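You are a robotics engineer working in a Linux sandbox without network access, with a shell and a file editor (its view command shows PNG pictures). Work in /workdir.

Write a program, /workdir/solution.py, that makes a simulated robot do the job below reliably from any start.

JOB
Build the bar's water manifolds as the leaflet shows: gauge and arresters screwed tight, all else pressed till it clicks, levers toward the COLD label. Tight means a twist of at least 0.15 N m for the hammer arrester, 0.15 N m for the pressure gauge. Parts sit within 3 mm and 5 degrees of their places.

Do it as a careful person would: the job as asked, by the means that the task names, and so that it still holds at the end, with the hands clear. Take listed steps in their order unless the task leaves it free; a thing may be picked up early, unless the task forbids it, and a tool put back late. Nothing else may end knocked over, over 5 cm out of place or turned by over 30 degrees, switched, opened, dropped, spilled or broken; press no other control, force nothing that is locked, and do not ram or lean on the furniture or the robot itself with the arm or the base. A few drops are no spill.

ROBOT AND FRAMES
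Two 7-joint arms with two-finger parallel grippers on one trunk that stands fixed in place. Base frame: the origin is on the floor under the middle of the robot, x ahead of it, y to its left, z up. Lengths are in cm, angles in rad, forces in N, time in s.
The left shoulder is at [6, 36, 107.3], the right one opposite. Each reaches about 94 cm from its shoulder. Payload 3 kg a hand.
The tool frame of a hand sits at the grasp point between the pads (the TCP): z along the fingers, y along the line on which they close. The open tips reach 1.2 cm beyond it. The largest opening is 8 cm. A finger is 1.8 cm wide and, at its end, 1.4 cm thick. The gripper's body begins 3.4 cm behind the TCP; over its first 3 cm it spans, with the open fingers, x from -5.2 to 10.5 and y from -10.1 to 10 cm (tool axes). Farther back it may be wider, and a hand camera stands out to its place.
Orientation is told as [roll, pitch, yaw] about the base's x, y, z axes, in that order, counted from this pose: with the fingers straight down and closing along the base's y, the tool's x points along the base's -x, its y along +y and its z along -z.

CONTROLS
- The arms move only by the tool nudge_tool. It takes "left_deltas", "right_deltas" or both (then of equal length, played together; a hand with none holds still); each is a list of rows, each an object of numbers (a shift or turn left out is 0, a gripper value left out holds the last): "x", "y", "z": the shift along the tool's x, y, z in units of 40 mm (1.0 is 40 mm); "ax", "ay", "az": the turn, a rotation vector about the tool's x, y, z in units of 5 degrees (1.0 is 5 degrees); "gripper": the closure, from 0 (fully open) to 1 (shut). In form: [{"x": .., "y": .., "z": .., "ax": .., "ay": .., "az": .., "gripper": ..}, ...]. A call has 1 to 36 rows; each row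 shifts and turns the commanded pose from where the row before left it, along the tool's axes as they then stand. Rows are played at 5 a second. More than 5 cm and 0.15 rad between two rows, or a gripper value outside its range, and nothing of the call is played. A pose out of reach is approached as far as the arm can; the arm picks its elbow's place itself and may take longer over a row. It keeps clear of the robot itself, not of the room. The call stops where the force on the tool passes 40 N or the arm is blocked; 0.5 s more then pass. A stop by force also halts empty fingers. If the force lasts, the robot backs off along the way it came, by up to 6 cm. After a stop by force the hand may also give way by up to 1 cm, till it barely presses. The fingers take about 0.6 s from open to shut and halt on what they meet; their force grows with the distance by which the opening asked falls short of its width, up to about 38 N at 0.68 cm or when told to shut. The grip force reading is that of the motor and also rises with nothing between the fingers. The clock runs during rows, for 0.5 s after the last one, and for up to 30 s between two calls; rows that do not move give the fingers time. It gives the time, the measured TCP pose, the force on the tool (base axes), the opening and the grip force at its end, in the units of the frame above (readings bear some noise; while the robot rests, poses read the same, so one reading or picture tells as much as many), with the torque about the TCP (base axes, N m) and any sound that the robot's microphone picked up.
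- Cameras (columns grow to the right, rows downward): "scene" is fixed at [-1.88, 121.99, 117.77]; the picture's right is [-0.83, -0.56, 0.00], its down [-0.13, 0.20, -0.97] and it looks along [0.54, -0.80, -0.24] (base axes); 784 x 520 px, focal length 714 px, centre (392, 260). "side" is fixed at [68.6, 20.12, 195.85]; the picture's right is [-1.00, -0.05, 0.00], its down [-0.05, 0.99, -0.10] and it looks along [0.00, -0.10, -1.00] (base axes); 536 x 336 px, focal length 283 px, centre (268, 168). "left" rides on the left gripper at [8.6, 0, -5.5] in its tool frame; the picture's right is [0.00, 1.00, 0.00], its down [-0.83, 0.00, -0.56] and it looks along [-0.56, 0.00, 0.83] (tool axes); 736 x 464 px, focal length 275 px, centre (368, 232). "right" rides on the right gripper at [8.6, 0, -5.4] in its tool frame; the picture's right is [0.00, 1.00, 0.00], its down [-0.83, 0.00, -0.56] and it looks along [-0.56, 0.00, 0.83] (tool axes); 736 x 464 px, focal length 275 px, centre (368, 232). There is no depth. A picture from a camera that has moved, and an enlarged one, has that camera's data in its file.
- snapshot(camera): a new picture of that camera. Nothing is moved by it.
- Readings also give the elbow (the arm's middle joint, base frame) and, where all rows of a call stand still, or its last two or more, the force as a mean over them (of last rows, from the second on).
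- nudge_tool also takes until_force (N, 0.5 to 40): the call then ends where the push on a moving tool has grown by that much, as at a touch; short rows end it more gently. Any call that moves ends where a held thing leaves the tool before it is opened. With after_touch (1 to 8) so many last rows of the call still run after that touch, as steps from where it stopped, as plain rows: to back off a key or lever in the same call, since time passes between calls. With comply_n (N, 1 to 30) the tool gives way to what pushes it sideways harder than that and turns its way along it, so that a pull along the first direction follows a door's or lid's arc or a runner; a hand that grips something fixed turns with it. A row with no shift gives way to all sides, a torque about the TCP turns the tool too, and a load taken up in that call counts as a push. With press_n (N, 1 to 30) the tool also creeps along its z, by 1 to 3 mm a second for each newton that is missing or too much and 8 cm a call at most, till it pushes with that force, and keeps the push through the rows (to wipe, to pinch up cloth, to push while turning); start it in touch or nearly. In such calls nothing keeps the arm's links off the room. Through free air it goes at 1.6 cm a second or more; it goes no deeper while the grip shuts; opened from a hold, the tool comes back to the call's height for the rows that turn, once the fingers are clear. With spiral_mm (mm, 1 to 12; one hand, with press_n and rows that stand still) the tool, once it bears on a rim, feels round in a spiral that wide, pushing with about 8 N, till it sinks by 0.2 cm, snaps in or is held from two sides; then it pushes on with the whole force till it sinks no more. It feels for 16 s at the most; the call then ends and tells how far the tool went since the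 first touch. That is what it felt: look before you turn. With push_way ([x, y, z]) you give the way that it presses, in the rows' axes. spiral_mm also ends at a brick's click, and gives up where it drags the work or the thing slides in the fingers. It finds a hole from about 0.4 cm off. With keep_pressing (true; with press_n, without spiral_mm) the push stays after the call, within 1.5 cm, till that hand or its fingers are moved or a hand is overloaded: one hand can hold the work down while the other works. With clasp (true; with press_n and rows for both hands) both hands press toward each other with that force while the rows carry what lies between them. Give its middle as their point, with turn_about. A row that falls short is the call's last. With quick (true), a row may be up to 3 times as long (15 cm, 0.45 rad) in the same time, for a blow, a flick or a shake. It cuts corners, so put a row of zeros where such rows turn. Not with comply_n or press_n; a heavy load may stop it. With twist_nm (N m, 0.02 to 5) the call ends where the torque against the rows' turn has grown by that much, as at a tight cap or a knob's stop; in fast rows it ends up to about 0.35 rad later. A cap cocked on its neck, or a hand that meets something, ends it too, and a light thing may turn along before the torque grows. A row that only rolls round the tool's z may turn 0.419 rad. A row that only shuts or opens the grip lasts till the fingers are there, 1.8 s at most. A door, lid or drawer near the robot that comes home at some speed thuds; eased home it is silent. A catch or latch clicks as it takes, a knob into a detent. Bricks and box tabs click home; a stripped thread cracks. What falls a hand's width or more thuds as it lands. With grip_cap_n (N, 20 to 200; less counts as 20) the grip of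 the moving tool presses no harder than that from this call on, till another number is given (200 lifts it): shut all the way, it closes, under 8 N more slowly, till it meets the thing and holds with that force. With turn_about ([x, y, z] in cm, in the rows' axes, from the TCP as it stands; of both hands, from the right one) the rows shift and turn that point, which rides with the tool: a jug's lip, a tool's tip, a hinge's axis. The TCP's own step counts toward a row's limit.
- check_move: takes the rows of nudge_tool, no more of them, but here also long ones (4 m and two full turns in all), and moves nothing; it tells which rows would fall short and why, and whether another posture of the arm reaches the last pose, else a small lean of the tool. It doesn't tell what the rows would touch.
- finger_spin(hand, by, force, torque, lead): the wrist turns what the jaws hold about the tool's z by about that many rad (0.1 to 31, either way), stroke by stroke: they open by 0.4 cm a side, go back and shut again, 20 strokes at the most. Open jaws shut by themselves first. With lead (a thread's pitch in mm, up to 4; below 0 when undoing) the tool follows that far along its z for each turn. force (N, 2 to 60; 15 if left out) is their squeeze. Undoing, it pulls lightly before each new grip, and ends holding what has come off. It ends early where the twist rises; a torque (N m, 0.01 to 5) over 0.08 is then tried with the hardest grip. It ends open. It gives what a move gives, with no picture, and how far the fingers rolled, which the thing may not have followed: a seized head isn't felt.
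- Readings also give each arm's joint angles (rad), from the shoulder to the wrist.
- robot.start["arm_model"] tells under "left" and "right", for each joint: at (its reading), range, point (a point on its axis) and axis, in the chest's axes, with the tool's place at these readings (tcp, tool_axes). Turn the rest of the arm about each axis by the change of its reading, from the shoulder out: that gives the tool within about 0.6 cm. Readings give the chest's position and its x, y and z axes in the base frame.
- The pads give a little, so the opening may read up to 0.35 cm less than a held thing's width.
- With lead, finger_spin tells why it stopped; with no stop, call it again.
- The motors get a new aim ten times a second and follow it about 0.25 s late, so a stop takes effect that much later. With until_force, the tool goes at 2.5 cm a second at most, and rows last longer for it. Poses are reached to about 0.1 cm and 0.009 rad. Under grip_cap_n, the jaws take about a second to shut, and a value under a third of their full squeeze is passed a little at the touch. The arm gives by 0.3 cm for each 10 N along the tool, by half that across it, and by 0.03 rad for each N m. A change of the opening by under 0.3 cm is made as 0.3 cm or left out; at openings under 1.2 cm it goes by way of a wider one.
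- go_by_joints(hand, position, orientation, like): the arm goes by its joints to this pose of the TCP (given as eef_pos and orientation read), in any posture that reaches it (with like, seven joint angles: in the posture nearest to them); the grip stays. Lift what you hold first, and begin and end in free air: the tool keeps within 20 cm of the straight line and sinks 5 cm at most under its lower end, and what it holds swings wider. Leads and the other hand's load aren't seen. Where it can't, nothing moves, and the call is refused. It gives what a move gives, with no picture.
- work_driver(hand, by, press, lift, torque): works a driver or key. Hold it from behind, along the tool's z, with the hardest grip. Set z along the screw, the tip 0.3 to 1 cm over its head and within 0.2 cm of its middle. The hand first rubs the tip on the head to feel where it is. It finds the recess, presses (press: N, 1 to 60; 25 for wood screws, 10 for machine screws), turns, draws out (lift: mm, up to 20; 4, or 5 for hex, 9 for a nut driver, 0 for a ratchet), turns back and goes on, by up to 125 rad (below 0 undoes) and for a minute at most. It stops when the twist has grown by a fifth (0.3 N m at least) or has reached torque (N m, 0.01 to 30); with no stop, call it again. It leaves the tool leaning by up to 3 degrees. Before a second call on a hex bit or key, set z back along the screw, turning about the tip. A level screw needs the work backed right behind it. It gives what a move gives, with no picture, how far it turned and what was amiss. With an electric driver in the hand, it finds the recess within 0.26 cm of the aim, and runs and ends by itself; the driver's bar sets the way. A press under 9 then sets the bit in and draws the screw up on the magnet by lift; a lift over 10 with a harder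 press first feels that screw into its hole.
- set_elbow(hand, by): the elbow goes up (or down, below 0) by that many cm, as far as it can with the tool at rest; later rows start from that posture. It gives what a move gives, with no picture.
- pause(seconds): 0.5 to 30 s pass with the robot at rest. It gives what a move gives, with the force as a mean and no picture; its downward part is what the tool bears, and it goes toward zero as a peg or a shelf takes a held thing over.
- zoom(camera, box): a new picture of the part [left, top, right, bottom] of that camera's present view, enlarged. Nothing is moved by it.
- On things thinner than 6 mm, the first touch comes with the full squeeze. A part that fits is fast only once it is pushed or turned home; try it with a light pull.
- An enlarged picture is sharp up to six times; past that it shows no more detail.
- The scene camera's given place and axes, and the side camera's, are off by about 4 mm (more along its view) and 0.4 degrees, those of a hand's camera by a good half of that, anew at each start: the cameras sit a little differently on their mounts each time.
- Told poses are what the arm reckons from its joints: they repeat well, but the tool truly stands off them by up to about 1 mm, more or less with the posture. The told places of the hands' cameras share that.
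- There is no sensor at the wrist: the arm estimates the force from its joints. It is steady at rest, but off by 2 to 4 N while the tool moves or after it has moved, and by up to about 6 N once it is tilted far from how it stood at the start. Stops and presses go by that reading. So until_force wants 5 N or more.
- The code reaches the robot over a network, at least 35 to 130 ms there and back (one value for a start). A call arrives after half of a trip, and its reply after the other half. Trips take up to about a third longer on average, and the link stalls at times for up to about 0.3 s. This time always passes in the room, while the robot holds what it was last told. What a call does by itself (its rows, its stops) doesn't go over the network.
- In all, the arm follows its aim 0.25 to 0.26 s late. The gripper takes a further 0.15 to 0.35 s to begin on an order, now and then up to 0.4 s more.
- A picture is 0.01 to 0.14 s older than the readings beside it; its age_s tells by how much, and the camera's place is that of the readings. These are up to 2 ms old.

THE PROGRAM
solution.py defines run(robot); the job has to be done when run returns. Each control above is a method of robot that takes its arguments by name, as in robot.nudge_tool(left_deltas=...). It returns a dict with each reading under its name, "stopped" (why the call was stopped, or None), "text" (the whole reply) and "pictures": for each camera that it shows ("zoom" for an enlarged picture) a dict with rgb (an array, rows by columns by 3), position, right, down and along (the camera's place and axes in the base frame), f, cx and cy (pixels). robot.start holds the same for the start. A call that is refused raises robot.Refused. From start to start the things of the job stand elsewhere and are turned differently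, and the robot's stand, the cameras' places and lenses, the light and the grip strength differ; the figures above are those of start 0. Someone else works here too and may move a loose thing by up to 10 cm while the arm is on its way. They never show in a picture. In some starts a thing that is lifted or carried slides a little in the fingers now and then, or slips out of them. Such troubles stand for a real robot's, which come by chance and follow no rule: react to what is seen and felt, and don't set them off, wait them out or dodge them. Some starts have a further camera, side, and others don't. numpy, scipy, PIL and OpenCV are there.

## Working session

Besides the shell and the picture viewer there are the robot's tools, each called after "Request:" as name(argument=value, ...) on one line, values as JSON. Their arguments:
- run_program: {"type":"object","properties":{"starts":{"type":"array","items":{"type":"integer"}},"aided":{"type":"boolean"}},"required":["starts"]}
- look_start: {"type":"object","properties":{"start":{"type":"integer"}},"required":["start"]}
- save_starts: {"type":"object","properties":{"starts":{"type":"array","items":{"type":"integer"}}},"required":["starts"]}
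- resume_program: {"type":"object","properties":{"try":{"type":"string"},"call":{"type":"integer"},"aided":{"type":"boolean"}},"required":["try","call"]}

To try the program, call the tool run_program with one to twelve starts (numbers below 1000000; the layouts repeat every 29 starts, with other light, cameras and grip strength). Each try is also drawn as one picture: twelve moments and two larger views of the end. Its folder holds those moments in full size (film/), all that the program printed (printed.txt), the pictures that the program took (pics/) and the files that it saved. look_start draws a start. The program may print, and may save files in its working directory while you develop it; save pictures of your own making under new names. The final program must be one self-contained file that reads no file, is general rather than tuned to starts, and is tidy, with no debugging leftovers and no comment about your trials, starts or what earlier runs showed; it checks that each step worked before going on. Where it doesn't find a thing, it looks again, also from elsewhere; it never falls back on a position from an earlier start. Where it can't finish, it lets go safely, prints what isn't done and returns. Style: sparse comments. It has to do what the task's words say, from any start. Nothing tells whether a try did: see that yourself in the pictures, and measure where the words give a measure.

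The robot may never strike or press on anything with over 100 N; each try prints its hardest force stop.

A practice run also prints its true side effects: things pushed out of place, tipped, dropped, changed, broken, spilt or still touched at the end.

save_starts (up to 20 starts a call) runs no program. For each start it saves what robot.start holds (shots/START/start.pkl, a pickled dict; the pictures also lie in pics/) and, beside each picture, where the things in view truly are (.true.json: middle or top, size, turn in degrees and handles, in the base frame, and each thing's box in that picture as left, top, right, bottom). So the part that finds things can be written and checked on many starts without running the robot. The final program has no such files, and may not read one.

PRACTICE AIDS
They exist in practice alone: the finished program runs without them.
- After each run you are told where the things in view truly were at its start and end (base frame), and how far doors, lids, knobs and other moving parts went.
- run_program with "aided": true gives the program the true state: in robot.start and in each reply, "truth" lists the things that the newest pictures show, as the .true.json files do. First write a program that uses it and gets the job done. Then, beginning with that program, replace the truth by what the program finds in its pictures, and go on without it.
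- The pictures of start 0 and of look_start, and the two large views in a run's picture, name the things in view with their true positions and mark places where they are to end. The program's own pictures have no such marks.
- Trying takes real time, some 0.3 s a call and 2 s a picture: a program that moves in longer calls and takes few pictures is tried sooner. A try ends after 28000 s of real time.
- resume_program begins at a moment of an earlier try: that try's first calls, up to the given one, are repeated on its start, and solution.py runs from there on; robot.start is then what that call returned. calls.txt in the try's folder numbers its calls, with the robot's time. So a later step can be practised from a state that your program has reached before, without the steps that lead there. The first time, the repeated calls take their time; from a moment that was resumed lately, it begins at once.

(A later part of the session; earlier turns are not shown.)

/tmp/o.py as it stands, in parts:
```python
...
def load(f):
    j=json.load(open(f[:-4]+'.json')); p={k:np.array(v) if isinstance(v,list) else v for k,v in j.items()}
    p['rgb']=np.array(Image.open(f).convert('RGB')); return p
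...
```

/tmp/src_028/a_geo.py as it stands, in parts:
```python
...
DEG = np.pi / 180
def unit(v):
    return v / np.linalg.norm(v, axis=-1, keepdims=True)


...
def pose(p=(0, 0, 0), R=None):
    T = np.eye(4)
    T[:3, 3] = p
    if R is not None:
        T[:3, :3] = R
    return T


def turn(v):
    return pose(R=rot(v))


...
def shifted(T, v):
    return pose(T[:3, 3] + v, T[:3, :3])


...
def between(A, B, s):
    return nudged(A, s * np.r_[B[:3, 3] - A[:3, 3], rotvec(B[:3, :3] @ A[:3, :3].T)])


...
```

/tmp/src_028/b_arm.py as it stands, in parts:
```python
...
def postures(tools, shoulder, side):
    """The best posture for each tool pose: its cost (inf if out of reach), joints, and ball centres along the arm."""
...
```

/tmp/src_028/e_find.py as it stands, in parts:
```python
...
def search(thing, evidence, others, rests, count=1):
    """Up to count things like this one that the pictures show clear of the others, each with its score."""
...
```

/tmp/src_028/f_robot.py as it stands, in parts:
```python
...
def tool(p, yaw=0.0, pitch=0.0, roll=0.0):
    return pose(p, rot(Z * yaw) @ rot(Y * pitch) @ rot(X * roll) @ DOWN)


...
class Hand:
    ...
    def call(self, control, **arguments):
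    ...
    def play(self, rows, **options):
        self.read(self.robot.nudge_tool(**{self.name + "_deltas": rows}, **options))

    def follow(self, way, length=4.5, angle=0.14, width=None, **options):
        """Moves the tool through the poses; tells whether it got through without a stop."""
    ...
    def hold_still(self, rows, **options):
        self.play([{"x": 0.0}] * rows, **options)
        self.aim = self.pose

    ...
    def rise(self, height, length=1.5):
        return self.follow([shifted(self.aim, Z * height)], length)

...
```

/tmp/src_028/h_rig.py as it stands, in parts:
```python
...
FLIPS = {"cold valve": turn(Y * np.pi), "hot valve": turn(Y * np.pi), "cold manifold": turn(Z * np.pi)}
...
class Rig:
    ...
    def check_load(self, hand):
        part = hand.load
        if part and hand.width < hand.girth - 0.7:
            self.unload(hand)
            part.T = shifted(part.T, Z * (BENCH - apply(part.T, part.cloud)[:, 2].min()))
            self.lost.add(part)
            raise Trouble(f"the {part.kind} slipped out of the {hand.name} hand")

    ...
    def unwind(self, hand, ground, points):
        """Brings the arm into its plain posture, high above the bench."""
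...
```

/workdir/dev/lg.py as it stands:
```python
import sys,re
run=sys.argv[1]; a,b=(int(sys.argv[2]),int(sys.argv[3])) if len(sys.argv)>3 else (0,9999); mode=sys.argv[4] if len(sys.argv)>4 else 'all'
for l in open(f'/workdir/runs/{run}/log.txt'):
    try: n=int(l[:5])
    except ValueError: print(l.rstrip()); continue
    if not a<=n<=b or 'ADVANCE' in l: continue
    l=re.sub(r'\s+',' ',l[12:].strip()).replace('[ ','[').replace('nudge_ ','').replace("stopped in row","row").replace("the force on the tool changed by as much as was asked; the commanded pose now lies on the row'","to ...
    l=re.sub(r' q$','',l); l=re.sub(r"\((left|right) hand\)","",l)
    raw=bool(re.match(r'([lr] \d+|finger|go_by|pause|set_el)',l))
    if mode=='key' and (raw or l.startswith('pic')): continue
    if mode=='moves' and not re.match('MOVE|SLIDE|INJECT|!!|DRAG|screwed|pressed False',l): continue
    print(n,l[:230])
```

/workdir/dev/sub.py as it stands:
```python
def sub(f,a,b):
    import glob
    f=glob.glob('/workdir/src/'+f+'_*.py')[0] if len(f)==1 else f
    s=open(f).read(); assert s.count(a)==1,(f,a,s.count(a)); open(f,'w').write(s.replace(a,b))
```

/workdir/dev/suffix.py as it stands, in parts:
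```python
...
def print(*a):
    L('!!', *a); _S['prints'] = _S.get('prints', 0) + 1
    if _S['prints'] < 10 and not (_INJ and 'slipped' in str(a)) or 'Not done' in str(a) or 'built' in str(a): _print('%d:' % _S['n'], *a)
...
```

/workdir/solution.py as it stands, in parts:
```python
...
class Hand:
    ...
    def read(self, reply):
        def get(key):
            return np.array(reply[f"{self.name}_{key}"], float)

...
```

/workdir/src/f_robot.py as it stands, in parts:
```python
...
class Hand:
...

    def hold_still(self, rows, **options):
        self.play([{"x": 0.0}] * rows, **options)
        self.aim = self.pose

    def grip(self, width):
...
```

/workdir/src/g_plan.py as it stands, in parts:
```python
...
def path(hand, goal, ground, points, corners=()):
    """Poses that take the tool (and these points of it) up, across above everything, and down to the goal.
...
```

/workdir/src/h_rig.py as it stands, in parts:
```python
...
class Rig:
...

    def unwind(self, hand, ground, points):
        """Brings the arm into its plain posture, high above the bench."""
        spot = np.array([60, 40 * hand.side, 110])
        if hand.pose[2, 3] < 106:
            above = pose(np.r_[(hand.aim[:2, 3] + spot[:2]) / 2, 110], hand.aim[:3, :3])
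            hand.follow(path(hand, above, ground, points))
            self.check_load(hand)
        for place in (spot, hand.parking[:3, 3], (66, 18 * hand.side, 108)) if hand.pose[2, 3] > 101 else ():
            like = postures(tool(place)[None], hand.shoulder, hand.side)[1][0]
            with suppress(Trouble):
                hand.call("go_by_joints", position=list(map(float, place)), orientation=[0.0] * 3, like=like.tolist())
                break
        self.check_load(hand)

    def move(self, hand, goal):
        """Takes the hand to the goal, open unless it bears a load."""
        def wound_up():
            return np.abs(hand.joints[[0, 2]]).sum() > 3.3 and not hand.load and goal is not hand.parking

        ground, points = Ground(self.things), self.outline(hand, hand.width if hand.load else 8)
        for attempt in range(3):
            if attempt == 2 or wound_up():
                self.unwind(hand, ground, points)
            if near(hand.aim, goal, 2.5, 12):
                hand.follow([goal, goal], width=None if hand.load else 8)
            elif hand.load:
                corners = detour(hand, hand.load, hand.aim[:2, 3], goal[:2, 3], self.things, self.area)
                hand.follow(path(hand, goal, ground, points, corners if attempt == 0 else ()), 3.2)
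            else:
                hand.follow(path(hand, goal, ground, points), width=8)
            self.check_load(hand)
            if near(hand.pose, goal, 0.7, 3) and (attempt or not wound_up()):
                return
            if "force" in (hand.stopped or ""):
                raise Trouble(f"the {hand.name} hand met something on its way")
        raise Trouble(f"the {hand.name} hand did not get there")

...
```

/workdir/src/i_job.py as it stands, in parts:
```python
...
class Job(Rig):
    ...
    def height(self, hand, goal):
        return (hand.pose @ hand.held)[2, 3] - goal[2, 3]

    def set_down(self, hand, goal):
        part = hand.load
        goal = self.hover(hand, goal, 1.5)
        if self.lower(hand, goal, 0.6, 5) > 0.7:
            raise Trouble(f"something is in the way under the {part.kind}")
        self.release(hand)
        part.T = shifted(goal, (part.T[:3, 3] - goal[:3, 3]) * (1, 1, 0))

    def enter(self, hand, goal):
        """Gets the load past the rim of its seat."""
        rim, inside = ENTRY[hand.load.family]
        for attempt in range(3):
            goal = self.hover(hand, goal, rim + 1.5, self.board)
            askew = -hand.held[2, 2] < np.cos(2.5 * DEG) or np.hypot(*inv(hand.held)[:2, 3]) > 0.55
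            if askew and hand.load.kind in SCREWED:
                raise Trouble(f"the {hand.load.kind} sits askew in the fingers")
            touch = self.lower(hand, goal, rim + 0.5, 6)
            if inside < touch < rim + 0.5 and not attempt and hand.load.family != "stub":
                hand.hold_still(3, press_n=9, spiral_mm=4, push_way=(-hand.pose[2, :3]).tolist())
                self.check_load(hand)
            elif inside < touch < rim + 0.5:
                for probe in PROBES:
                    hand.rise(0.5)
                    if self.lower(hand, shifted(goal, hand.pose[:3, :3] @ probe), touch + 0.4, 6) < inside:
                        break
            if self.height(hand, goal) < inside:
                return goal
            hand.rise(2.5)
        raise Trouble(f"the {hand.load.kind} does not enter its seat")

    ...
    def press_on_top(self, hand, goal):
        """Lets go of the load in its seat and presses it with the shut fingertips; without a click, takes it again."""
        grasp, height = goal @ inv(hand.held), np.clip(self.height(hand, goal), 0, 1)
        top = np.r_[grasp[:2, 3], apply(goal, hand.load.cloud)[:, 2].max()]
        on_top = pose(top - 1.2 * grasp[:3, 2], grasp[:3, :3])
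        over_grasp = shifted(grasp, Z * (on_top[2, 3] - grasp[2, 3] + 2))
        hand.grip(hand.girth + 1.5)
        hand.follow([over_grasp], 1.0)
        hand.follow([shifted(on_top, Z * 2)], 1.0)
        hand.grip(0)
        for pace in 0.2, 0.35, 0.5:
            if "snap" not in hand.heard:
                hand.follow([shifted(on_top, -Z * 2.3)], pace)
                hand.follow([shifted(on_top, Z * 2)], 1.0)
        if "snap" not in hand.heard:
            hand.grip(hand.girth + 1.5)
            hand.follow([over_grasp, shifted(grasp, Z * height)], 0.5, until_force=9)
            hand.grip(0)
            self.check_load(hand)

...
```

```bash
cd /workdir; python - <<'E'
import pickle
m=pickle.load(open('runs/030_start33/meas.pkl','rb'))
x=[k for k in m if k['n']==282][0]
T=x['truth']; T=T['things'] if isinstance(T,dict) else T
for t in T: print(t)
E
sed -n 280,296p runs/030_start33/calls.txt | cut -c1-200; cat dev/build.sh; cat dev/resume.txt; cat src/d_parts.py
```

```text
{'name': 'manifold board', 'centre': [62.0, 2.6, 75.3], 'size': [36.0, 17.0, 2.5], 'yaw': -86.0, 'tilt': 0, 'foot_top_z': [74.0, 76.5]}
{'name': 'hot manifold', 'centre': [66.3, -0.3, 79.1], 'size': [23.5, 3.6, 6.6], 'yaw': -86.0, 'tilt': 0, 'foot_top_z': [75.8, 82.4]}
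{'name': 'hot valve', 'centre': [57.8, 28.0, 75.1], 'size': [2.5, 3.8, 6.1], 'yaw': 50.0, 'tilt': 90, 'foot_top_z': [73.4, 76.8]}
{'name': 'pipe stub', 'centre': [81.7, -25.3, 79.0], 'size': [1.8, 1.8, 8.4], 'yaw': -116.0, 'tilt': 0, 'foot_top_z': [74.8, 83.2]}
{'name': 'hot valve', 'centre': [64.1, 48.6, 75.1], 'size': [2.5, 3.8, 6.1], 'yaw': 68.0, 'tilt': 90, 'foot_top_z': [73.4, 76.8]}
{'name': 'pipe stub', 'centre': [73.7, -28.1, 79.0], 'size': [1.8, 1.8, 8.4], 'yaw': -116.0, 'tilt': 0, 'foot_top_z': [74.8, 83.2]}
{'name': 'hot valve', 'centre': [65.0, 8.3, 83.4], 'size': [2.5, 3.8, 6.1], 'yaw': -85.0, 'tilt': 1, 'foot_top_z': [80.4, 86.5]}
{'name': 'pipe stub', 'centre': [76.5, -36.1, 79.0], 'size': [1.8, 1.8, 8.4], 'yaw': -116.0, 'tilt': 0, 'foot_top_z': [74.8, 83.2]}
{'name': 'hammer arrester', 'centre': [66.9, -9.3, 84.5], 'size': [2.6, 2.8, 8.2], 'yaw': -74.0, 'tilt': 0, 'foot_top_z': [80.4, 88.6]}
{'name': 'cold manifold', 'centre': [58.0, 2.3, 79.1], 'size': [30.0, 3.6, 6.6], 'yaw': -86.0, 'tilt': 0, 'foot_top_z': [75.8, 82.4]}
{'name': 'cold valve', 'centre': [76.9, 28.2, 75.1], 'size': [2.5, 3.8, 6.1], 'yaw': 83.0, 'tilt': 90, 'foot_top_z': [73.4, 76.8]}
{'name': 'pipe stub', 'centre': [76.3, -22.7, 79.0], 'size': [1.8, 1.8, 8.4], 'yaw': -116.0, 'tilt': 0, 'foot_top_z': [74.8, 83.2]}
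{'name': 'cold valve', 'centre': [57.3, 2.3, 87.1], 'size': [2.5, 3.8, 6.1], 'yaw': -84.0, 'tilt': 0, 'foot_top_z': [84.0, 90.1]}
{'name': 'pipe stub', 'centre': [79.1, -30.7, 79.0], 'size': [1.8, 1.8, 8.4], 'yaw': -116.0, 'tilt': 0, 'foot_top_z': [74.8, 83.2]}
{'name': 'cold valve', 'centre': [57.0, 7.7, 83.4], 'size': [2.5, 3.8, 6.1], 'yaw': -84.0, 'tilt': 1, 'foot_top_z': [80.4, 86.5]}
{'name': 'pipe stub', 'centre': [71.1, -33.5, 79.0], 'size': [1.8, 1.8, 8.4], 'yaw': -116.0, 'tilt': 0, 'foot_top_z': [74.8, 83.2]}
280 868.9 s nudge_tool
281 873.6 s nudge_tool
282 873.6 s snapshot
283 875.5 s nudge_tool
284 877.8 s nudge_tool
285 879.4 s nudge_tool
286 880.9 s nudge_tool
287 882.5 s nudge_tool
288 884.5 s nudge_tool
289 885.8 s nudge_tool
290 886.8 s nudge_tool
291 888.1 s nudge_tool
292 892.3 s nudge_tool
293 893.2 s nudge_tool
294 896.4 s nudge_tool
295 897.5 s nudge_tool
296 898.7 s nudge_tool
#!/bin/bash
cd /workdir
python - "$1" <<'PY'
import glob,sys
s='\n\n'.join(open(f).read() for f in sorted(glob.glob('src/*.py')))
if sys.argv[1]!='final': s+=open('dev/suffix.py').read()
open('solution.py','w').write(s); compile(s,'solution.py','exec')
print(len(s.split('\n')),'lines')
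PY
BENCH = 74.0
ALONG_X, ALONG_Y = turn(Y * np.pi / 2), turn(-X * np.pi / 2)


def valve_solids(paint):
    return [lathe([(1.24, -1), (1.24, 1)], BRASS), lathe([(1.2, -2.25), (1.2, 2.25)], BRASS),
            lathe([(1.26, 2.25), (1.26, 3.05)], paint), lathe([(1.26, -3.05), (1.26, -2.25)], paint),
            lathe([(0.85, -3.055), (0.85, 3.055)], DARK), lathe([(0.46, 1), (0.46, 1.8)], BRASS, ALONG_Y, 16),
            block([(0.4, 1.6, 1.8), (0.5, 1.7, 1.95), (0.5, 1.7, 2.35), (0.4, 1.6, 2.5)], paint, ALONG_Y)]


def manifold_solids(paint, start, clamps, nipples):
    pipe, end = pose(Z * 2.15) @ ALONG_X, 15.13
    solids = [lathe([(1.42, start + 0.5), (1.42, end - 0.5)], COPPER, pipe),
              lathe([(1.27, start), (1.52, start + 0.25), (1.52, start + 1.2)], COPPER, pipe),
              lathe([(1.52, end - 1.2), (1.52, end - 0.25), (1.27, end)], COPPER, pipe)]
    solids += [block([(0.9, 1.8, 0), (0.9, 1.8, 3.65), (0.7, 1.6, 3.85)], paint, pose(X * x)) for x in clamps]
    solids += [lathe([(0.79, 2.15), (0.79, 6.45), (0.67, 6.6)], COPPER, pose(X * x)) for x in OUTLETS]
    for x in nipples:
        solids += [lathe([(1.1, 3.3), (1.1, 4.41), (0.95, 4.56)], BRASS, flat(x, 0, 0, np.pi / 2), 6),
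                   lathe([(0.6, 4.56), (0.6, 5.5), (0.48, 5.9)], BRASS, pose(X * x), 16)]
    return solids


def board_solids():
    solids = [box((-18, -8.5, 0), (18, 8.5, 1.8), WOOD), box((-2.5, -8.15, 1.8), (2.5, -6.35, 1.83), BLUE),
              box((-15.5, 2.9, 1.8), (-10.5, 5.1, 1.83), RED)]
    for paint, x, y in SOCKETS:
        for s in (-1, 1):
            for a, b, at in ((0.2, 2.26, (x + s * 1.16, y, 0)), (1.36, 0.2, (x, y + s * 2.06, 0))):
                solids.append(block([(a, b, 1.8), (a, b, 2.38), (a - 0.12, b - 0.12, 2.5)], paint, pose(at)))
    return solids


def stub_solids(paint, at=np.eye(4)):
    return [lathe([(0.78, 0), (0.78, 7.1)], paint, at), lathe([(0.9, 7.1), (0.9, 8.2), (0.7, 8.4)], BLACK, at)]


OUTLETS = (-5.5, 0, 5.5)
SOCKETS = (BLUE, -8.8, -4), (BLUE, 8.8, -4), (RED, -2.75, 4), (RED, 8.8, 4)
HOLES = [(BLUE if (i + j) % 2 else RED, pose((6 * i - 6, 6 * j - 3, 0.8))) for i in range(3) for j in range(2)]
RACK = box((-9, -5.5, 0), (9, 5.5, 3), WOOD)
SOLIDS = {
    "board": board_solids(),
    "leaflet": [box((0, -21, 0), (0.1, 21, 30), WHITE), box((0.05, -23, -2), (0.15, 23, 30), WOOD)],
    "rack": [RACK],
    "full rack": [RACK] + [s for paint, at in HOLES for s in stub_solids(paint, at)],
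    "cold manifold": manifold_solids(BLUE, -15.13, (-8.8, 8.8), (-12.2, 12.2)),
    "hot manifold": manifold_solids(RED, -8.57, (-2.75, 8.8), (12.2,)),
    "cold valve": valve_solids(BLUE),
    "hot valve": valve_solids(RED),
    "cold stub": stub_solids(BLUE),
    "hot stub": stub_solids(RED),
    "arrester": [lathe([(0.9, 1.5), (1.26, 2.0), (1.26, 7.6), (1.15, 8.0), (0.8, 8.2)], COPPER),
                 lathe([(1.37, 1.4), (1.37, 1.455)], DARK, sides=6), lathe([(1.38, 0), (1.38, 1.45)], BRASS, sides=6),
                 lathe([(0.7, -0.005), (0.7, 1)], HIDDEN, sides=16)],
    "gauge": [lathe([(1.3, 0), (1.3, 1.5)], HIDDEN, sides=16),
              lathe([(2.1, 1.5), (2.3, 1.7), (2.3, 3.52), (2.15, 3.72)], BLACK), lathe([(2.05, 3.6), (2.05, 3.74)], WHITE)],
}
# The ways in which each can rest on a level surface; for parts, upright comes first.
RESTS = {
    "leaflet": [pose(Z * 0.8) @ turn(Y * 30 * DEG)],
    "board": [np.eye(4)],
    "rack": [np.eye(4)],
    "manifold": [np.eye(4)] + [pose(Z * 1.8) @ turn(X * s * np.pi / 2) for s in (1, -1)],
    "valve": [pose(Z * 3.05), *(pose(Z * 1.25) @ turn(-X * 14 * DEG) @ turn(Y * s * np.pi / 2) for s in (1, -1)),
              pose(Z * 3.05) @ turn(Y * np.pi)],
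    "stub": [np.eye(4), pose(Z * 0.87) @ ALONG_X],
    "arrester": [np.eye(4), pose(Z * 1.28) @ ALONG_X],
    "gauge": [np.eye(4), pose(Z * 2.3) @ ALONG_X, pose(Z * 3.74) @ turn(X * np.pi)],
}
ROUND = ("stub", "arrester", "gauge")
ROWS = {"cold": -4, "hot": 4}
SEATS = {"arrester": [pose((12.2, y, 6.4)) for y in ROWS.values()], "gauge": [pose((-12.2, -4, 6.4))]}
for row, y in ROWS.items():
    SEATS[row + " manifold"] = [pose((0, y, 1.8))]
    SEATS[row + " valve"] = [flat(x, y, 9.45, np.pi) for x in OUTLETS]
    SEATS[row + " stub"] = [pose((x, y, 10.4)) for x in OUTLETS]


def finger_solids(width):
    def ring(z, x, inner, outer):
        return [(x, inner, z), (-x, inner, z), (-x, outer, z), (x, outer, z)]

    rings = ((ring(1.35, 1.05, -0.2, 1.3), ring(-0.8, 1.05, -0.2, 1.7)),
             (ring(-0.8, 1.05, 0, 1.7), ring(-2.4, 1.2, 0.4, 2.9)),
             (ring(-2.4, 1.2, 0.1, 2.9), ring(-4.4, 1.2, -0.1, 2.9)))
    return [Solid(r, HIDDEN, turn(Z * a) @ pose(Y * width / 2)) for r in rings for a in (0, np.pi)] + [PALM]


PALM = box((-1.9, -10.2, -5), (1.9, 10.2, -3.4), HIDDEN)cat: dev/resume.txt: No such file or directory
```

```bash
cd /workdir; cp solution.py /tmp/solution_dev.py; cat > dev/exp_head.py <<'E'
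import numpy as np
def run(robot):
    side=open('/workdir/dev/exp_side.txt').read().strip()
    def go(rows,tag='',**k):
        r=robot.nudge_tool(**{side+'_deltas':rows},**k)
        print(tag,r[side+'_eef_pos'],'o',r[side+'_orientation'],'F',r[side+'_force'],'T',r[side+'_torque'],'w',r[side+'_width'],r.get('heard',''),(r['stopped'] or '')[:60])
        return r
    def look():
        r=robot.snapshot(camera=side); T=r['truth']; T=T['things'] if isinstance(T,dict) else T
        p=np.array(r.get(side+'_eef_pos') or LAST[0])
        for t in T:
            if np.hypot(*(np.array(t['centre'])-p)[:2])<1.5: print('   ',t['name'],t['centre'],t['yaw'],t['tilt'])
    LAST=[robot.start[side+'_eef_pos']]
    still=[{'x':0.0}]
    exec(open('/workdir/dev/exp_body.py').read(),dict(go=go,look=look,still=still,robot=robot,np=np,side=side))
E
cp dev/exp_head.py solution.py; echo left > dev/exp_side.txt
cat > dev/exp_body.py <<'E'
go(still*3,'rest'); look()
for f in 16,22,28:
    r=go(still*5,'press %d'%f,press_n=f); look()
for rows,tag in (([{'az':0.3}]*2+[{'az':-0.3}]*4+[{'az':0.3}]*2,'yaw'),([{'ax':0.2}]*2+[{'ax':-0.2}]*4+[{'ax':0.2}]*2,'ax'),([{'ay':0.2}]*2+[{'ay':-0.2}]*4+[{'ay':0.2}]*2,'ay')):
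    if 'heard' in r: break
    r=go(rows,tag,press_n=28); look()
E
```

```text
(no output)
```

Request:
resume_program(try="030_start33", call=284, aided=true)

```text
start 33: the program ran to its end; ended at 888 s after 12 calls; force stops 0; side effects: wm cold valve1 is still touched; picture: runs/031_start33/film.png
truly, at the start (base frame, cm): manifold board middle [69.8, 4.3, 75.3], turned -90.0 degrees; hot manifold middle [82.0, 44.4, 75.8], turned 92.0 degrees; hot valve middle [57.8, 28.0, 75.1], turned 50.0 degrees; pipe stub middle [81.7, -25.3, 79.0], turned -116.0 degrees; hot valve middle [66.4, 48.0, 75.1], turned 67.0 degrees; pipe stub middle [73.7, -28.1, 79.0], turned -116.0 degrees; hot valve middle [72.7, 37.0, 75.1], turned -97.0 degrees; pipe stub middle [76.5, -36.1, 79.0], turned -116.0 degrees; hammer arrester middle [50.0, -14.5, 75.3], turned -115.0 degrees; cold manifold middle [51.7, 7.5, 77.3], turned -100.0 degrees; cold valve middle [76.9, 28.2, 75.1], turned 83.0 degrees; pipe stub middle [76.3, -22.7, 79.0], turned -116.0 degrees; cold valve middle [52.0, 44.1, 75.1], turned 26.0 degrees; pipe stub middle [79.1, -30.7, 79.0], turned -116.0 degrees; cold valve middle [52.5, 35.8, 75.1], turned 75.0 degrees; pipe stub middle [71.1, -33.5, 79.0], turned -116.0 degrees
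truly, at the end (base frame, cm): manifold board middle [62.0, 2.6, 75.3], turned -86.0 degrees; hot manifold middle [66.3, -0.3, 79.1], turned -86.0 degrees; hot valve middle [57.8, 28.0, 75.1], turned 50.0 degrees; pipe stub middle [81.7, -25.3, 79.0], turned -116.0 degrees; hot valve middle [64.1, 48.6, 75.1], turned 68.0 degrees; pipe stub middle [73.7, -28.1, 79.0], turned -116.0 degrees; hot valve middle [65.0, 8.3, 83.4], turned -85.0 degrees; pipe stub middle [76.5, -36.1, 79.0], turned -116.0 degrees; hammer arrester middle [67.0, -9.3, 84.5], turned -74.0 degrees; cold manifold middle [58.0, 2.3, 79.1], turned -86.0 degrees; cold valve middle [76.9, 28.2, 75.1], turned 83.0 degrees; pipe stub middle [76.3, -22.7, 79.0], turned -116.0 degrees; cold valve middle [57.5, 2.2, 83.6], turned -84.0 degrees; pipe stub middle [79.1, -30.7, 79.0], turned -116.0 degrees; cold valve middle [57.0, 7.7, 83.4], turned -84.0 degrees; pipe stub middle [71.1, -33.5, 79.0], turned -116.0 degrees
rest [58.0, 2.25, 87.06] o [0.002, 0.0, -0.44] F [0.9, 0.6, -1.6] T [0.12, 0.1, -0.13] w 2.49  
    cold manifold [58.0, 2.3, 79.1] -86.0 0
    cold valve [57.4, 2.2, 84.7] -84.0 0
press 16 [58.02, 2.27, 86.35] o [0.002, 0.004, -0.44] F [-4.2, 4.2, 13.2] T [0.09, 0.42, -0.12] w 2.49  
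    cold manifold [58.0, 2.3, 79.1] -86.0 0
    cold valve [57.4, 2.2, 84.0] -84.0 1
press 22 [58.13, 2.19, 86.22] o [0.002, -0.002, -0.44] F [-4.5, 5.3, 20.4] T [0.11, 0.4, -0.14] w 2.49  
    cold manifold [58.0, 2.3, 79.1] -86.0 0
    cold valve [57.5, 2.2, 83.9] -84.0 2
press 28 [58.18, 2.17, 86.2] o [0.002, -0.005, -0.44] F [-6.8, 6.8, 26.6] T [0.12, 0.36, -0.12] w 2.49  
    cold manifold [58.0, 2.3, 79.1] -86.0 0
    cold valve [57.5, 2.2, 83.9] -84.0 2
yaw [58.2, 2.16, 85.97] o [0.003, -0.01, -0.44] F [-5.6, 6.1, 27.2] T [-0.05, 0.24, -0.06] w 2.49  
    cold manifold [58.0, 2.3, 79.1] -86.0 0
    cold valve [57.5, 2.2, 83.7] -84.0 3
ax [58.22, 2.18, 85.82] o [0.002, -0.014, -0.442] F [-5.2, 7.2, 27.1] T [-0.04, 0.29, -0.13] w 2.49 snap 
    cold manifold [58.0, 2.3, 79.1] -86.0 0
    cold valve [57.5, 2.2, 83.6] -84.0 3
```

```bash
cd /workdir; cat > dev/exp_body.py <<'E'
from scipy.spatial.transform import Rotation as R
r=go(still*3,'rest')
def axes(r): return R.from_euler('xyz',r[side+'_orientation']).as_matrix()@np.diag([-1,1,-1.])
sh=np.array([6,36 if side=='left' else -36,0]); p0=np.array(r[side+'_eef_pos'])
inward=(sh-p0)*(1,1,0); inward/=np.linalg.norm(inward)
for f in 16,22,28:
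    d=axes(r).T@((inward*0.011*f+(p0-r[side+'_eef_pos'])*(1,1,0)))/4/3
    r=go([dict(x=d[0],y=d[1])]*3+still*3,'press %d'%f,press_n=f); look()
    if 'heard' in r: break
go([{'gripper':0.5}]); look()
E
```

```text
(no output)
```

Request:
resume_program(try="030_start33", call=284, aided=true)

```text
start 33: the program ran to its end; ended at 886 s after 9 calls; force stops 0; side effects: none; picture: runs/032_start33/film.png
truly, at the start (base frame, cm): manifold board middle [69.8, 4.3, 75.3], turned -90.0 degrees; hot manifold middle [82.0, 44.4, 75.8], turned 92.0 degrees; hot valve middle [57.8, 28.0, 75.1], turned 50.0 degrees; pipe stub middle [81.7, -25.3, 79.0], turned -116.0 degrees; hot valve middle [66.4, 48.0, 75.1], turned 67.0 degrees; pipe stub middle [73.7, -28.1, 79.0], turned -116.0 degrees; hot valve middle [72.7, 37.0, 75.1], turned -97.0 degrees; pipe stub middle [76.5, -36.1, 79.0], turned -116.0 degrees; hammer arrester middle [50.0, -14.5, 75.3], turned -115.0 degrees; cold manifold middle [51.7, 7.5, 77.3], turned -100.0 degrees; cold valve middle [76.9, 28.2, 75.1], turned 83.0 degrees; pipe stub middle [76.3, -22.7, 79.0], turned -116.0 degrees; cold valve middle [52.0, 44.1, 75.1], turned 26.0 degrees; pipe stub middle [79.1, -30.7, 79.0], turned -116.0 degrees; cold valve middle [52.5, 35.8, 75.1], turned 75.0 degrees; pipe stub middle [71.1, -33.5, 79.0], turned -116.0 degrees
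truly, at the end (base frame, cm): manifold board middle [62.0, 2.6, 75.3], turned -86.0 degrees; hot manifold middle [66.3, -0.3, 79.1], turned -86.0 degrees; hot valve middle [57.8, 28.0, 75.1], turned 50.0 degrees; pipe stub middle [81.7, -25.3, 79.0], turned -116.0 degrees; hot valve middle [64.1, 48.6, 75.1], turned 68.0 degrees; pipe stub middle [73.7, -28.1, 79.0], turned -116.0 degrees; hot valve middle [65.0, 8.3, 83.4], turned -85.0 degrees; pipe stub middle [76.5, -36.1, 79.0], turned -116.0 degrees; hammer arrester middle [66.9, -9.3, 84.5], turned -74.0 degrees; cold manifold middle [58.0, 2.3, 79.1], turned -86.0 degrees; cold valve middle [76.9, 28.2, 75.1], turned 83.0 degrees; pipe stub middle [76.3, -22.7, 79.0], turned -116.0 degrees; cold valve middle [57.4, 2.2, 83.4], turned -84.0 degrees; pipe stub middle [79.1, -30.7, 79.0], turned -116.0 degrees; cold valve middle [57.0, 7.7, 83.4], turned -84.0 degrees; pipe stub middle [71.1, -33.5, 79.0], turned -116.0 degrees
rest [58.0, 2.25, 87.06] o [0.002, 0.0, -0.44] F [0.7, 0.6, -1.6] T [0.12, 0.1, -0.14] w 2.49  
press 16 [58.02, 2.27, 86.3] o [0.003, -0.002, -0.44] F [-2.3, 4.2, 13.8] T [0.07, 0.34, -0.12] w 2.49  
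    cold manifold [58.0, 2.3, 79.1] -86.0 0
    cold valve [57.4, 2.2, 84.0] -84.0 0
press 22 [57.95, 2.28, 86.19] o [0.002, -0.01, -0.44] F [-0.5, 3.2, 20.2] T [0.03, 0.23, -0.17] w 2.49  
    cold manifold [58.0, 2.3, 79.1] -86.0 0
    cold valve [57.4, 2.2, 83.9] -84.0 0
press 28 [57.91, 2.31, 85.71] o [0.0, -0.017, -0.441] F [1.7, 2.1, 26.9] T [-0.04, 0.17, -0.12] w 2.49 snap 
    cold manifold [58.0, 2.3, 79.1] -86.0 0
    cold valve [57.4, 2.2, 83.4] -84.0 0
 [57.92, 2.31, 85.71] o [0.0, -0.016, -0.441] F [-0.1, 1.7, 1.4] T [-0.09, 0.14, -0.1] w 4.0  
    cold manifold [58.0, 2.3, 79.1] -86.0 0
    cold valve [57.4, 2.2, 83.4] -84.0 0
```

```bash
cd /workdir; for f in manifold stub; do python dev/press.py 'runs/0[23][890]*/log.txt' $f | cut -c1-200 | tail -22; done; python dev/press.py 'runs/02[89]*/log.txt' valve | cut -c1-160 | tail -32
```

```text
028_start14   87  h 0.21   81.26(4,12) 81.08(7,15) 81.08(12,26) 84.37(0,-4)  to go the other way round
028_start38   73  h 0.11   83.33(3,13) 83.25(5,17) 82.85(7,24) 86.10(2,-4)  to go the other way round
029_start35   42  h 0.15   81.28(5,12) 81.06(7,16) 81.06(11,25) 84.31(1,-5)  to go the other way round
029_start36   70  h 0.11 spiral  81.21(4,12) 81.17(5,18) 81.07(10,25) 84.42(0,-4)  to go the other way round
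030_start48   56  h 0.16   81.26(4,12) 81.25(5,17) 80.80(8,25) 80.80(2,12)  to go the other way round
030_start55   40  h 0.17   81.31(7,11) 81.12(7,17) 81.12(11,23) 81.12(5,10)  to go the other way round
46 plain ok; heights [0.07 0.09 0.12 0.15 0.18 0.25 0.36] presses [ 0  0 31 15] spiral 0.0 []
120 plain ok; heights [0.02   0.0695 0.14   0.17   0.22   0.331  0.53  ] presses [ 0  1 78 41] spiral 0.0 []
028_start14  404  h -0.09   85.62(5,14) 85.62(5,22) 85.62(7,26) 89.31(1,-2)  to go the other way round
028_start38  529  h 0.05   85.83(6,14) 85.83(8,20) 85.83(11,26) 89.34(1,-1)  to go the other way round
029_start33  309  h 0.29 spiral  86.11(10,14) 86.10(13,21) 86.09(12,28) 89.48(1,-21)  to go the other way round
029_start40  466  h 0.83 spiral top 87.87(2,15) 87.81(2,22) 87.56(2,25) 87.56(1,1) t click, but it holds fast
62 plain ok; heights [0.46   0.5105 0.6425 1.06   1.1975 1.339  1.46  ] presses [ 0  0 54  8] spiral 12.0 [0.7  0.65 0.61 0.67 0.6  0.59 0.53 0.56 0.5  0.85 0.8
```

```bash
cd /workdir; cat > /tmp/ed.py <<'E'
exec(open('/workdir/dev/sub.py').read())
sub('i','''        for pace in 0.2, 0.35, 0.5:
            if "snap" not in hand.heard:
                hand.follow([shifted(on_top, -Z * 2.3)], pace)
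                hand.follow([shifted(on_top, Z * 2)], 1.0)
''','''        for pace in 0.15, 0.25:
            if "snap" not in hand.heard:
                hand.follow([shifted(on_top, Z * height), shifted(on_top, hand.sway(60) - Z * 2.3)], pace)
                hand.follow([shifted(on_top, Z * 2)], 1.0)
''')
sub('i','''        part = hand.load
        may_be_reversed = part.kind in FLIPS and part not in self.reversed and self.height(hand, goal) < 0.35
        for force in 16, 22, 28:
            if "snap" not in hand.heard:
                hand.hold_still(5, press_n=force, push_way=(-hand.pose[2, :3]).tolist())
                self.check_load(hand)
''','''        part, start = hand.load, hand.pose
        may_be_reversed = part.kind in FLIPS and part not in self.reversed and self.height(hand, goal) < 0.35
        wiggle = (0, 1.5, 0, -1.5) * 2 * (part.family != "manifold")
        for force, turns in (16, ()), (23, ()), (30, ()), (30, wiggle):
            if "snap" not in hand.heard:
                hand.bear_down(start, force, turns)
                self.check_load(hand)
''')
sub('i','''hand.hold_still(3, press_n=9, spiral_mm=4, push_way=(-hand.pose[2, :3]).tolist())''','''hand.push([hand.aim] * 3, 9, spiral_mm=4)''')
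sub('f','''    def hold_still(self, rows, **options):
        self.play([{"x": 0.0}] * rows, **options)
        self.aim = self.pose
''','''    def push(self, way, force, **options):
        self.follow(way, press_n=force, push_way=(-self.pose[2, :3]).tolist(), **options)
        self.aim = self.pose

    def sway(self, force):
        """The shift that makes up for the arm's outward give when it presses down with that force."""
        return 0.009 * force * unit((self.shoulder - self.pose[:3, 3]) * (1, 1, 0))

    def bear_down(self, upon, force, turns):
        """Presses straight down below the pose upon, with some turns (degrees) to and fro."""
        T = shifted(upon, Z * (self.aim[2, 3] - upon[2, 3]) + self.sway(force))
        self.push([between(self.aim, T, 0.33), between(self.aim, T, 0.67), T]
                  + [T @ turn(Z * a * DEG) for a in (*turns, 0, 0, 0)], force)
''')
sub('h','''    def unwind(self, hand, ground, points):
        """Brings the arm into its plain posture, high above the bench."""
        spot = np.array([60, 40 * hand.side, 110])
        if hand.pose[2, 3] < 106:
            above = pose(np.r_[(hand.aim[:2, 3] + spot[:2]) / 2, 110], hand.aim[:3, :3])
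            hand.follow(path(hand, above, ground, points))
            self.check_load(hand)
        for place in (spot, hand.parking[:3, 3], (66, 18 * hand.side, 108)) if hand.pose[2, 3] > 101 else ():
            like = postures(tool(place)[None], hand.shoulder, hand.side)[1][0]
            with suppress(Trouble):
                hand.call("go_by_joints", position=list(map(float, place)), orientation=[0.0] * 3, like=like.tolist())
                break
        self.check_load(hand)
''','''    def unwind(self, hand):
        """Swings the arm up about its shoulder, and there brings it into its plain posture."""
        if hand.pose[2, 3] < 106:
            hand.rise(4)
            reach = hand.aim[:3, 3] - hand.shoulder
            swing = turn(unit(np.cross(reach, Z)) * np.arctan2(3 - reach[2], np.hypot(*reach[:2])))
            hand.follow([pose(hand.shoulder) @ swing @ pose(-hand.shoulder) @ hand.aim], 2.5)
            self.check_load(hand)
        for x, y in ((60, 40), (62, 64), (66, 18)) if hand.pose[2, 3] > 101 else ():
            place = [x, y * hand.side, 110]
            like = postures(tool(place)[None], hand.shoulder, hand.side)[1][0]
            with suppress(Trouble):
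                hand.call("go_by_joints", position=place, orientation=[0.0] * 3, like=like.tolist())
                break
        self.check_load(hand)
''')
sub('h','''            return np.abs(hand.joints[[0, 2]]).sum() > 3.3 and not hand.load and goal is not hand.parking
''','''            shoulder_wound = np.abs(hand.joints[[0, 2]]).sum() > 3.3 and goal is not hand.parking
            return (shoulder_wound or abs(hand.joints[4]) > 2) and not hand.load
''')
sub('h','self.unwind(hand, ground, points)','self.unwind(hand)')
E
python /tmp/ed.py; grep -n "hold_still" src/*.py; cat dev/sub.py; python - <<'E'
import re,glob,numpy as np
q=[]
for f in glob.glob('/workdir/runs/0[23][890]*/log.txt'):
    for l in open(f):
        x=re.search(r' q \[(.*?)\]',l)
        if x:
            v=np.array(x[1].split(),float); q.append(v)
            if abs(v[4])>1.7 and '_start49' not in f and '_start53' not in f: print(f[14:26],l[:5],v)
q=np.array(q); print(len(q),np.percentile(abs(q[:,4]),[50,90,97,99]))
E
```

```text
def sub(f,a,b):
    import glob
    f=glob.glob('/workdir/src/'+f+'_*.py')[0] if len(f)==1 else f
    s=open(f).read(); assert s.count(a)==1,(f,a,s.count(a)); open(f,'w').write(s.replace(a,b))
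029_start36/  298  [ 0.28  1.32  0.91  1.29 -2.08  0.51  1.34]
030_start48/  121  [-0.11  0.56  0.46  2.3   1.98  0.01 -2.63]
030_start48/  339  [-0.02  0.77 -0.13  1.73 -1.76 -0.07 -1.33]
030_start48/  342  [-0.13  0.89  0.01  1.62 -2.02  0.01 -1.14]
029_start35/  275  [ 0.24  0.69  0.64  2.23 -1.71  1.02 -0.54]
029_start35/  338  [ 0.21  0.4   0.16  2.36 -1.79  0.61 -0.61]
029_start35/  341  [ 0.23  0.54  0.15  2.29 -1.89  0.65 -0.49]
028_start3/l  178  [ 0.1   0.6  -0.12  2.15 -1.71  0.39 -0.69]
028_start3/l  356  [-0.79  1.21  1.03  1.85 -1.98  0.51 -2.11]
028_start3/l  359  [-0.75  1.31  0.98  1.77 -2.07  0.48 -2.08]
030_start52/  275  [-0.67  0.53  0.4   2.33  1.91  0.18 -2.67]
029_start31/  182  [ 1.3   0.57 -1.08  2.54  1.72  1.01  0.6 ]
029_start31/  185  [ 1.19  0.73 -0.94  2.49  1.86  1.08  0.53]
029_start31/  218  [ 0.49  1.09  0.47  1.32 -1.91  0.26  1.57]
029_start31/  239  [ 1.32  0.86 -1.1   2.45  1.71  0.53 -0.9 ]
029_start31/  242  [ 1.23  0.98 -0.98  2.38  1.86  0.55 -0.97]
3396 [0.28 0.99 2.84 2.88]
```

```bash
cd /workdir; python - <<'E'
exec(open('/workdir/dev/sub.py').read())
sub('h','''            return (shoulder_wound or abs(hand.joints[4]) > 2) and not hand.load
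''','''            return (shoulder_wound or abs(hand.joints[4]) - hand.joints[5] > 2.3) and not hand.load
''')
E
dev/build.sh; ls runs/030_start53/state_* runs/030_start49/state_7*| head -20; echo /workdir/runs/030_start53/state_62.pkl > dev/resume.txt
```

```text
2135 lines
runs/030_start49/state_70.pkl
runs/030_start49/state_74.pkl
runs/030_start49/state_78.pkl
runs/030_start53/state_102.pkl
runs/030_start53/state_106.pkl
runs/030_start53/state_110.pkl
runs/030_start53/state_114.pkl
runs/030_start53/state_118.pkl
runs/030_start53/state_122.pkl
runs/030_start53/state_126.pkl
runs/030_start53/state_130.pkl
runs/030_start53/state_134.pkl
runs/030_start53/state_138.pkl
runs/030_start53/state_142.pkl
runs/030_start53/state_31.pkl
runs/030_start53/state_48.pkl
runs/030_start53/state_62.pkl
runs/030_start53/state_66.pkl
runs/030_start53/state_70.pkl
runs/030_start53/state_74.pkl
```

Request:
resume_program(try="030_start53", call=62, aided=true)

```text
start 53: the program ran to its end; ended at 1212 s after 378 calls; force stops 0; side effects: none; picture: runs/033_start53/film.png
truly, at the start (base frame, cm): manifold board middle [67.6, -2.5, 75.3], turned -85.0 degrees; hot manifold middle [85.1, 40.5, 75.8], turned -98.0 degrees; hot valve middle [54.3, 45.9, 75.1], turned 107.0 degrees; pipe stub middle [78.3, -26.9, 79.0], turned -71.0 degrees; hot valve middle [53.0, 25.4, 75.1], turned -109.0 degrees; pipe stub middle [74.5, -34.5, 79.0], turned -71.0 degrees; hot valve middle [71.6, 43.8, 75.1], turned -65.0 degrees; pipe stub middle [82.1, -38.3, 79.0], turned -71.0 degrees; hammer arrester middle [51.1, -33.6, 75.3], turned 3.0 degrees; cold manifold middle [52.6, -0.3, 77.3], turned -86.0 degrees; cold valve middle [62.0, 32.9, 75.1], turned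 -56.0 degrees; pipe stub middle [72.6, -28.8, 79.0], turned -71.0 degrees; cold valve middle [48.8, 19.7, 75.1], turned 57.0 degrees; pipe stub middle [80.2, -32.6, 79.0], turned -71.0 degrees; cold valve middle [77.0, 24.0, 75.1], turned -87.0 degrees; pipe stub middle [76.4, -40.2, 79.0], turned -71.0 degrees
truly, at the end (base frame, cm): manifold board middle [67.3, -2.6, 75.3], turned -87.0 degrees; hot manifold middle [71.4, -5.7, 79.1], turned -87.0 degrees; hot valve middle [70.4, 3.0, 83.4], turned -87.0 degrees; pipe stub middle [71.3, -2.5, 88.6], turned -72.0 degrees; hot valve middle [70.9, -8.0, 83.4], turned -88.0 degrees; pipe stub middle [71.5, -8.0, 88.6], turned -72.0 degrees; hot valve middle [70.7, -2.5, 83.4], turned -86.0 degrees; pipe stub middle [71.0, 3.0, 88.6], turned -72.0 degrees; hammer arrester middle [71.8, -14.6, 84.5], turned -74.0 degrees; cold manifold middle [63.3, -2.8, 79.1], turned -87.0 degrees; cold valve middle [62.7, -2.9, 83.4], turned -87.0 degrees; pipe stub middle [63.0, 2.6, 88.6], turned -72.0 degrees; cold valve middle [62.9, -8.4, 83.4], turned -86.0 degrees; pipe stub middle [63.5, -8.3, 88.6], turned -73.0 degrees; cold valve middle [62.4, 2.6, 83.4], turned -87.0 degrees; pipe stub middle [63.3, -2.8, 88.6], turned -73.0 degrees
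440: Both manifolds are built.
calls 440 clock 1212 real 852 cpu 36
```

```bash
cd /workdir; python dev/lg.py 033_start53 62 82 all | cut -c1-200; grep -h "press_n': \(16\|23\|30\)" runs/033_start53/log.txt | sed 's/.push_way[^}]*}//' | cut -c1-120 | awk '{$2="";print}' | head -50; echo /workdir/runs/030_start49/state_70.pkl > dev/resume.txt
```

```text
62 MOVE right hot manifold [54.01 -16.05 76.49] -> [71.62 -2.1 75.8 ] lean 0>0 skew 0 cost 0.8
63 l 3 [53.85, -13.48, 87.36] F [1.4, -1.8, -0.1] w 3.04
64 l 10 [55.92, -15.47, 110.01] F [-0.1, 0.3, 0.0] w 3.04 q [1.59 0.86 -0.93 1.22 2.84 -0.58 -1.71]
65 go_by_ l 0 {'position': [60, 40, 110], 'orientation': [0.0, 0.0, 0.0], 'like': [-0.7289873884951877, -0.04943843373832075, 0.6451765414494088, 2.0395791622002606, 0.032685258591598466, 1.1417282743
66 l 8 [61.92, 64.06, 106.91] F [0.4, 1.1, -1.5] w 7.96
67 r 29 [54.0, -13.76, 84.35] F [0.0, -0.3, 0.5] w 8.0 q [0.41 0.33 0.02 2.29 -0.02 0.52 -2.7 ]
68 pic 1 right
68 locate hot manifold [1.09] [54.05 -16.04 76.49] moved [0.03 0. 0. ] 0.2 TRUE [-0.05 -0.03 0. ] tilt 0/0
69 r 4 [53.94, -13.83, 83.39] F [-2.0, -0.2, -1.2] w 3.04
70 r 9 {uf: 9} [54.01, -13.79, 79.37] F [0.1, -1.0, 1.5] w 3.04 q [0.4 0.46 0.03 2.28 -0.03 0.4 -2.69]
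71 r 1 [53.99, -13.8, 79.35] F [-0.8, -1.8, 1.7] w 1.6
72 r 1 [54.0, -13.75, 80.13] F [0.4, 0.6, -3.2] w 1.6
73 r 1 [53.97, -13.74, 80.91] F [-1.2, -0.5, -5.3] w 1.6
74 r 32 [72.18, -7.58, 83.32] F [-1.8, -0.7, -2.4] w 1.6 q [0.72 0.87 -0.41 1.45 0.4 0.9 0.11]
75 pic 2 right
75 in hand 0.59x387 0.63x393 0.68x389 0.61x390 [-0.08 0.03 -0.02] [-0.22 -0.22 -0.44] TRUE [-0.08 0.01 -0.03] tilt 0/0
75 locate board [1.28] [66.75 -2.5 75.72] moved [0.06 0.01 0. ] 0.0 TRUE [-0.1 -0.07 0.05] tilt 0/0
76 r 5 {uf: 10} [72.03, -7.64, 82.26] F [-1.8, -1.5, -3.4] w 1.6
77 r 10 {uf: 6} [72.05, -7.67, 81.29] F [-2.0, -1.3, -2.5] w 1.6 q [0.72 0.9 -0.4 1.45 0.41 0.87 0.11] STOP row 10 : touchs line, as far along as
77 lower: height 0.18
77 entered: height 0.18 off [0. -0.04]
78 r 6 {'press_n': 16, 'push_way': [0.0, 0.0, 1.0]} [72.08, -7.63, 81.27] F [-2.9, -2.3, 13.3] w 1.6
79 r 6 {'press_n': 23, 'push_way': [0.0, -0.0, 1.0]} [72.04, -7.62, 81.14] F [3.6, 2.8, 19.5] w 1.6 q HEARD snap
79 pressed True height 0.05
80 r 1 [72.04, -7.62, 81.15] F [-0.7, -0.2, 0.9] w 3.08
81 r 3 [71.69, -7.76, 84.16] F [0.2, -0.5, -2.4] w 3.08
81 MOVE right gauge [63.38 -28.11 76.25] -> [62.68 9.38 80.4 ] lean 0>0 skew 0 cost 0.0
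82 r 22 [63.33, -28.09, 81.96] F [-1.7, -2.0, 0.1] w 8.0 q [0.24 0.49 -0.1 2.11 0.09 0.53 -2.11]
78  nudge_ r 6 {'press_n': 16, [72.08, -7.63, 81.27] F [-2.9, -2.3, 13.3] w 1.6 q
79  nudge_ r 6 {'press_n': 23, [72.04, -7.62, 81.14] F [3.6, 2.8, 19.5] w 1.6 q HEARD snap
180  nudge_ l 6 {'press_n': 16, [63.01, 2.7, 86.34] F [-0.3, 2.6, 12.6] w 2.42 q
181  nudge_ l 6 {'press_n': 23, [63.0, 2.75, 85.74] F [-0.9, 2.4, 19.6] w 2.42 q HEARD snap
209  nudge_ l 6 {'press_n': 16, [71.03, 3.13, 86.33] F [-1.9, 0.1, 12.8] w 2.5 q
210  nudge_ l 6 {'press_n': 23, [71.01, 3.18, 85.76] F [-1.0, 1.4, 18.2] w 2.5 q HEARD snap
238  nudge_ l 6 {'press_n': 16, [71.26, -2.37, 86.22] F [-4.0, 2.4, 14.1] w 2.5 q
239  nudge_ l 6 {'press_n': 23, [71.24, -2.33, 85.78] F [-2.1, -0.6, 21.5] w 2.5 q HEARD snap
268  nudge_ r 6 {'press_n': 16, [71.47, -7.95, 86.29] F [-4.4, -0.6, 14.8] w 2.5 q
269  nudge_ r 6 {'press_n': 23, [71.45, -8.0, 85.85] F [-2.9, 1.9, 21.4] w 2.5 q HEARD snap
298  nudge_ l 6 {'press_n': 16, [63.4, -2.81, 86.29] F [-2.6, 2.6, 12.3] w 2.5 q
299  nudge_ l 6 {'press_n': 23, [63.36, -2.76, 85.73] F [2.3, 0.2, 22.6] w 2.5 q HEARD snap
340  nudge_ l 6 {'press_n': 16, [63.55, -8.25, 86.3] F [-2.8, 2.6, 13.0] w 2.5 q
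341  nudge_ l 6 {'press_n': 23, [63.56, -8.25, 85.75] F [-1.0, 2.0, 21.7] w 2.5 q HEARD snap
356  nudge_ r 6 {'press_n': 16, [63.07, 2.65, 92.13] F [-3.4, -2.1, 15.3] w 1.79 q
357  nudge_ r 6 {'press_n': 23, [62.97, 2.64, 92.03] F [-0.4, 0.3, 21.9] w 1.79 q HEARD snap
371  nudge_ r 6 {'press_n': 16, [63.39, -2.79, 92.1] F [-3.8, -0.5, 17.3] w 1.79 q
372  nudge_ r 6 {'press_n': 23, [63.34, -2.87, 92.01] F [-1.0, -1.5, 23.7] w 1.79 q HEARD snap
386  nudge_ r 6 {'press_n': 16, [71.61, -7.92, 92.07] F [-4.9, -0.1, 15.9] w 1.83 q
387  nudge_ r 6 {'press_n': 23, [71.49, -7.94, 91.93] F [-3.4, -0.4, 23.4] w 1.83 q HEARD snap
404  nudge_ r 6 {'press_n': 16, [63.52, -8.2, 92.08] F [-0.6, -1.4, 15.4] w 1.83 q
405  nudge_ r 6 {'press_n': 23, [63.5, -8.24, 91.96] F [-1.0, 0.9, 23.3] w 1.83 q HEARD snap
419  nudge_ r 6 {'press_n': 16, [71.42, -2.43, 91.99] F [-4.8, -1.9, 16.0] w 1.83 q HEARD snap
433  nudge_ r 6 {'press_n': 16, [71.04, 3.1, 92.19] F [-2.4, -1.5, 15.9] w 1.83 q
434  nudge_ r 6 {'press_n': 23, [70.92, 3.02, 92.1] F [-0.4, -0.7, 23.8] w 1.83 q HEARD snap
```

Request:
resume_program(try="030_start49", call=70, aided=true)

```text
start 49: the program ran to its end; ended at 1317 s after 407 calls; force stops 0; side effects: none; picture: runs/034_start49/film.png
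truly, at the start (base frame, cm): manifold board middle [82.6, 15.5, 75.3], turned -85.0 degrees; hot manifold middle [91.3, 48.9, 75.8], turned -136.0 degrees; hot valve middle [75.3, 52.5, 75.1], turned -133.0 degrees; pipe stub middle [83.9, -12.2, 79.0], turned -111.0 degrees; hot valve middle [70.3, 42.5, 75.1], turned -148.0 degrees; pipe stub middle [76.2, -15.7, 79.0], turned -111.0 degrees; hot valve middle [62.4, 47.0, 75.1], turned 48.0 degrees; pipe stub middle [79.7, -23.4, 79.0], turned -111.0 degrees; hammer arrester middle [60.6, -23.9, 75.3], turned -122.0 degrees; cold manifold middle [67.7, 11.9, 77.3], turned -90.0 degrees; cold valve middle [60.6, 29.2, 75.1], turned 180.0 degrees; pipe stub middle [78.3, -10.1, 79.0], turned -111.0 degrees; cold valve middle [61.4, 37.6, 75.1], turned -53.0 degrees; pipe stub middle [81.8, -17.8, 79.0], turned -111.0 degrees; cold valve middle [74.3, 63.7, 75.1], turned 136.0 degrees; pipe stub middle [74.1, -21.3, 79.0], turned -111.0 degrees
truly, at the end (base frame, cm): manifold board middle [65.0, 14.1, 75.3], turned -80.0 degrees; hot manifold middle [69.5, 11.6, 79.1], turned -80.0 degrees; hot valve middle [67.4, 20.1, 83.4], turned -82.0 degrees; pipe stub middle [68.0, 20.3, 88.6], turned -95.0 degrees; hot valve middle [68.3, 14.7, 83.4], turned -81.0 degrees; pipe stub middle [68.9, 14.8, 88.6], turned -80.0 degrees; hot valve middle [69.3, 9.3, 83.4], turned -82.0 degrees; pipe stub middle [69.9, 9.4, 88.6], turned -110.0 degrees; hammer arrester middle [71.1, 2.8, 84.5], turned -80.0 degrees; cold manifold middle [61.1, 13.4, 79.1], turned -80.0 degrees; cold valve middle [60.4, 13.3, 83.4], turned -81.0 degrees; pipe stub middle [62.0, 8.0, 88.6], turned -110.0 degrees; cold valve middle [59.5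, 18.7, 83.4], turned -82.0 degrees; pipe stub middle [60.0, 18.8, 88.6], turned -110.0 degrees; cold valve middle [61.4, 7.9, 83.4], turned -79.0 degrees; pipe stub middle [61.1, 13.4, 88.6], turned -110.0 degrees
477: Both manifolds are built.
calls 477 clock 1317 real 975 cpu 34
```

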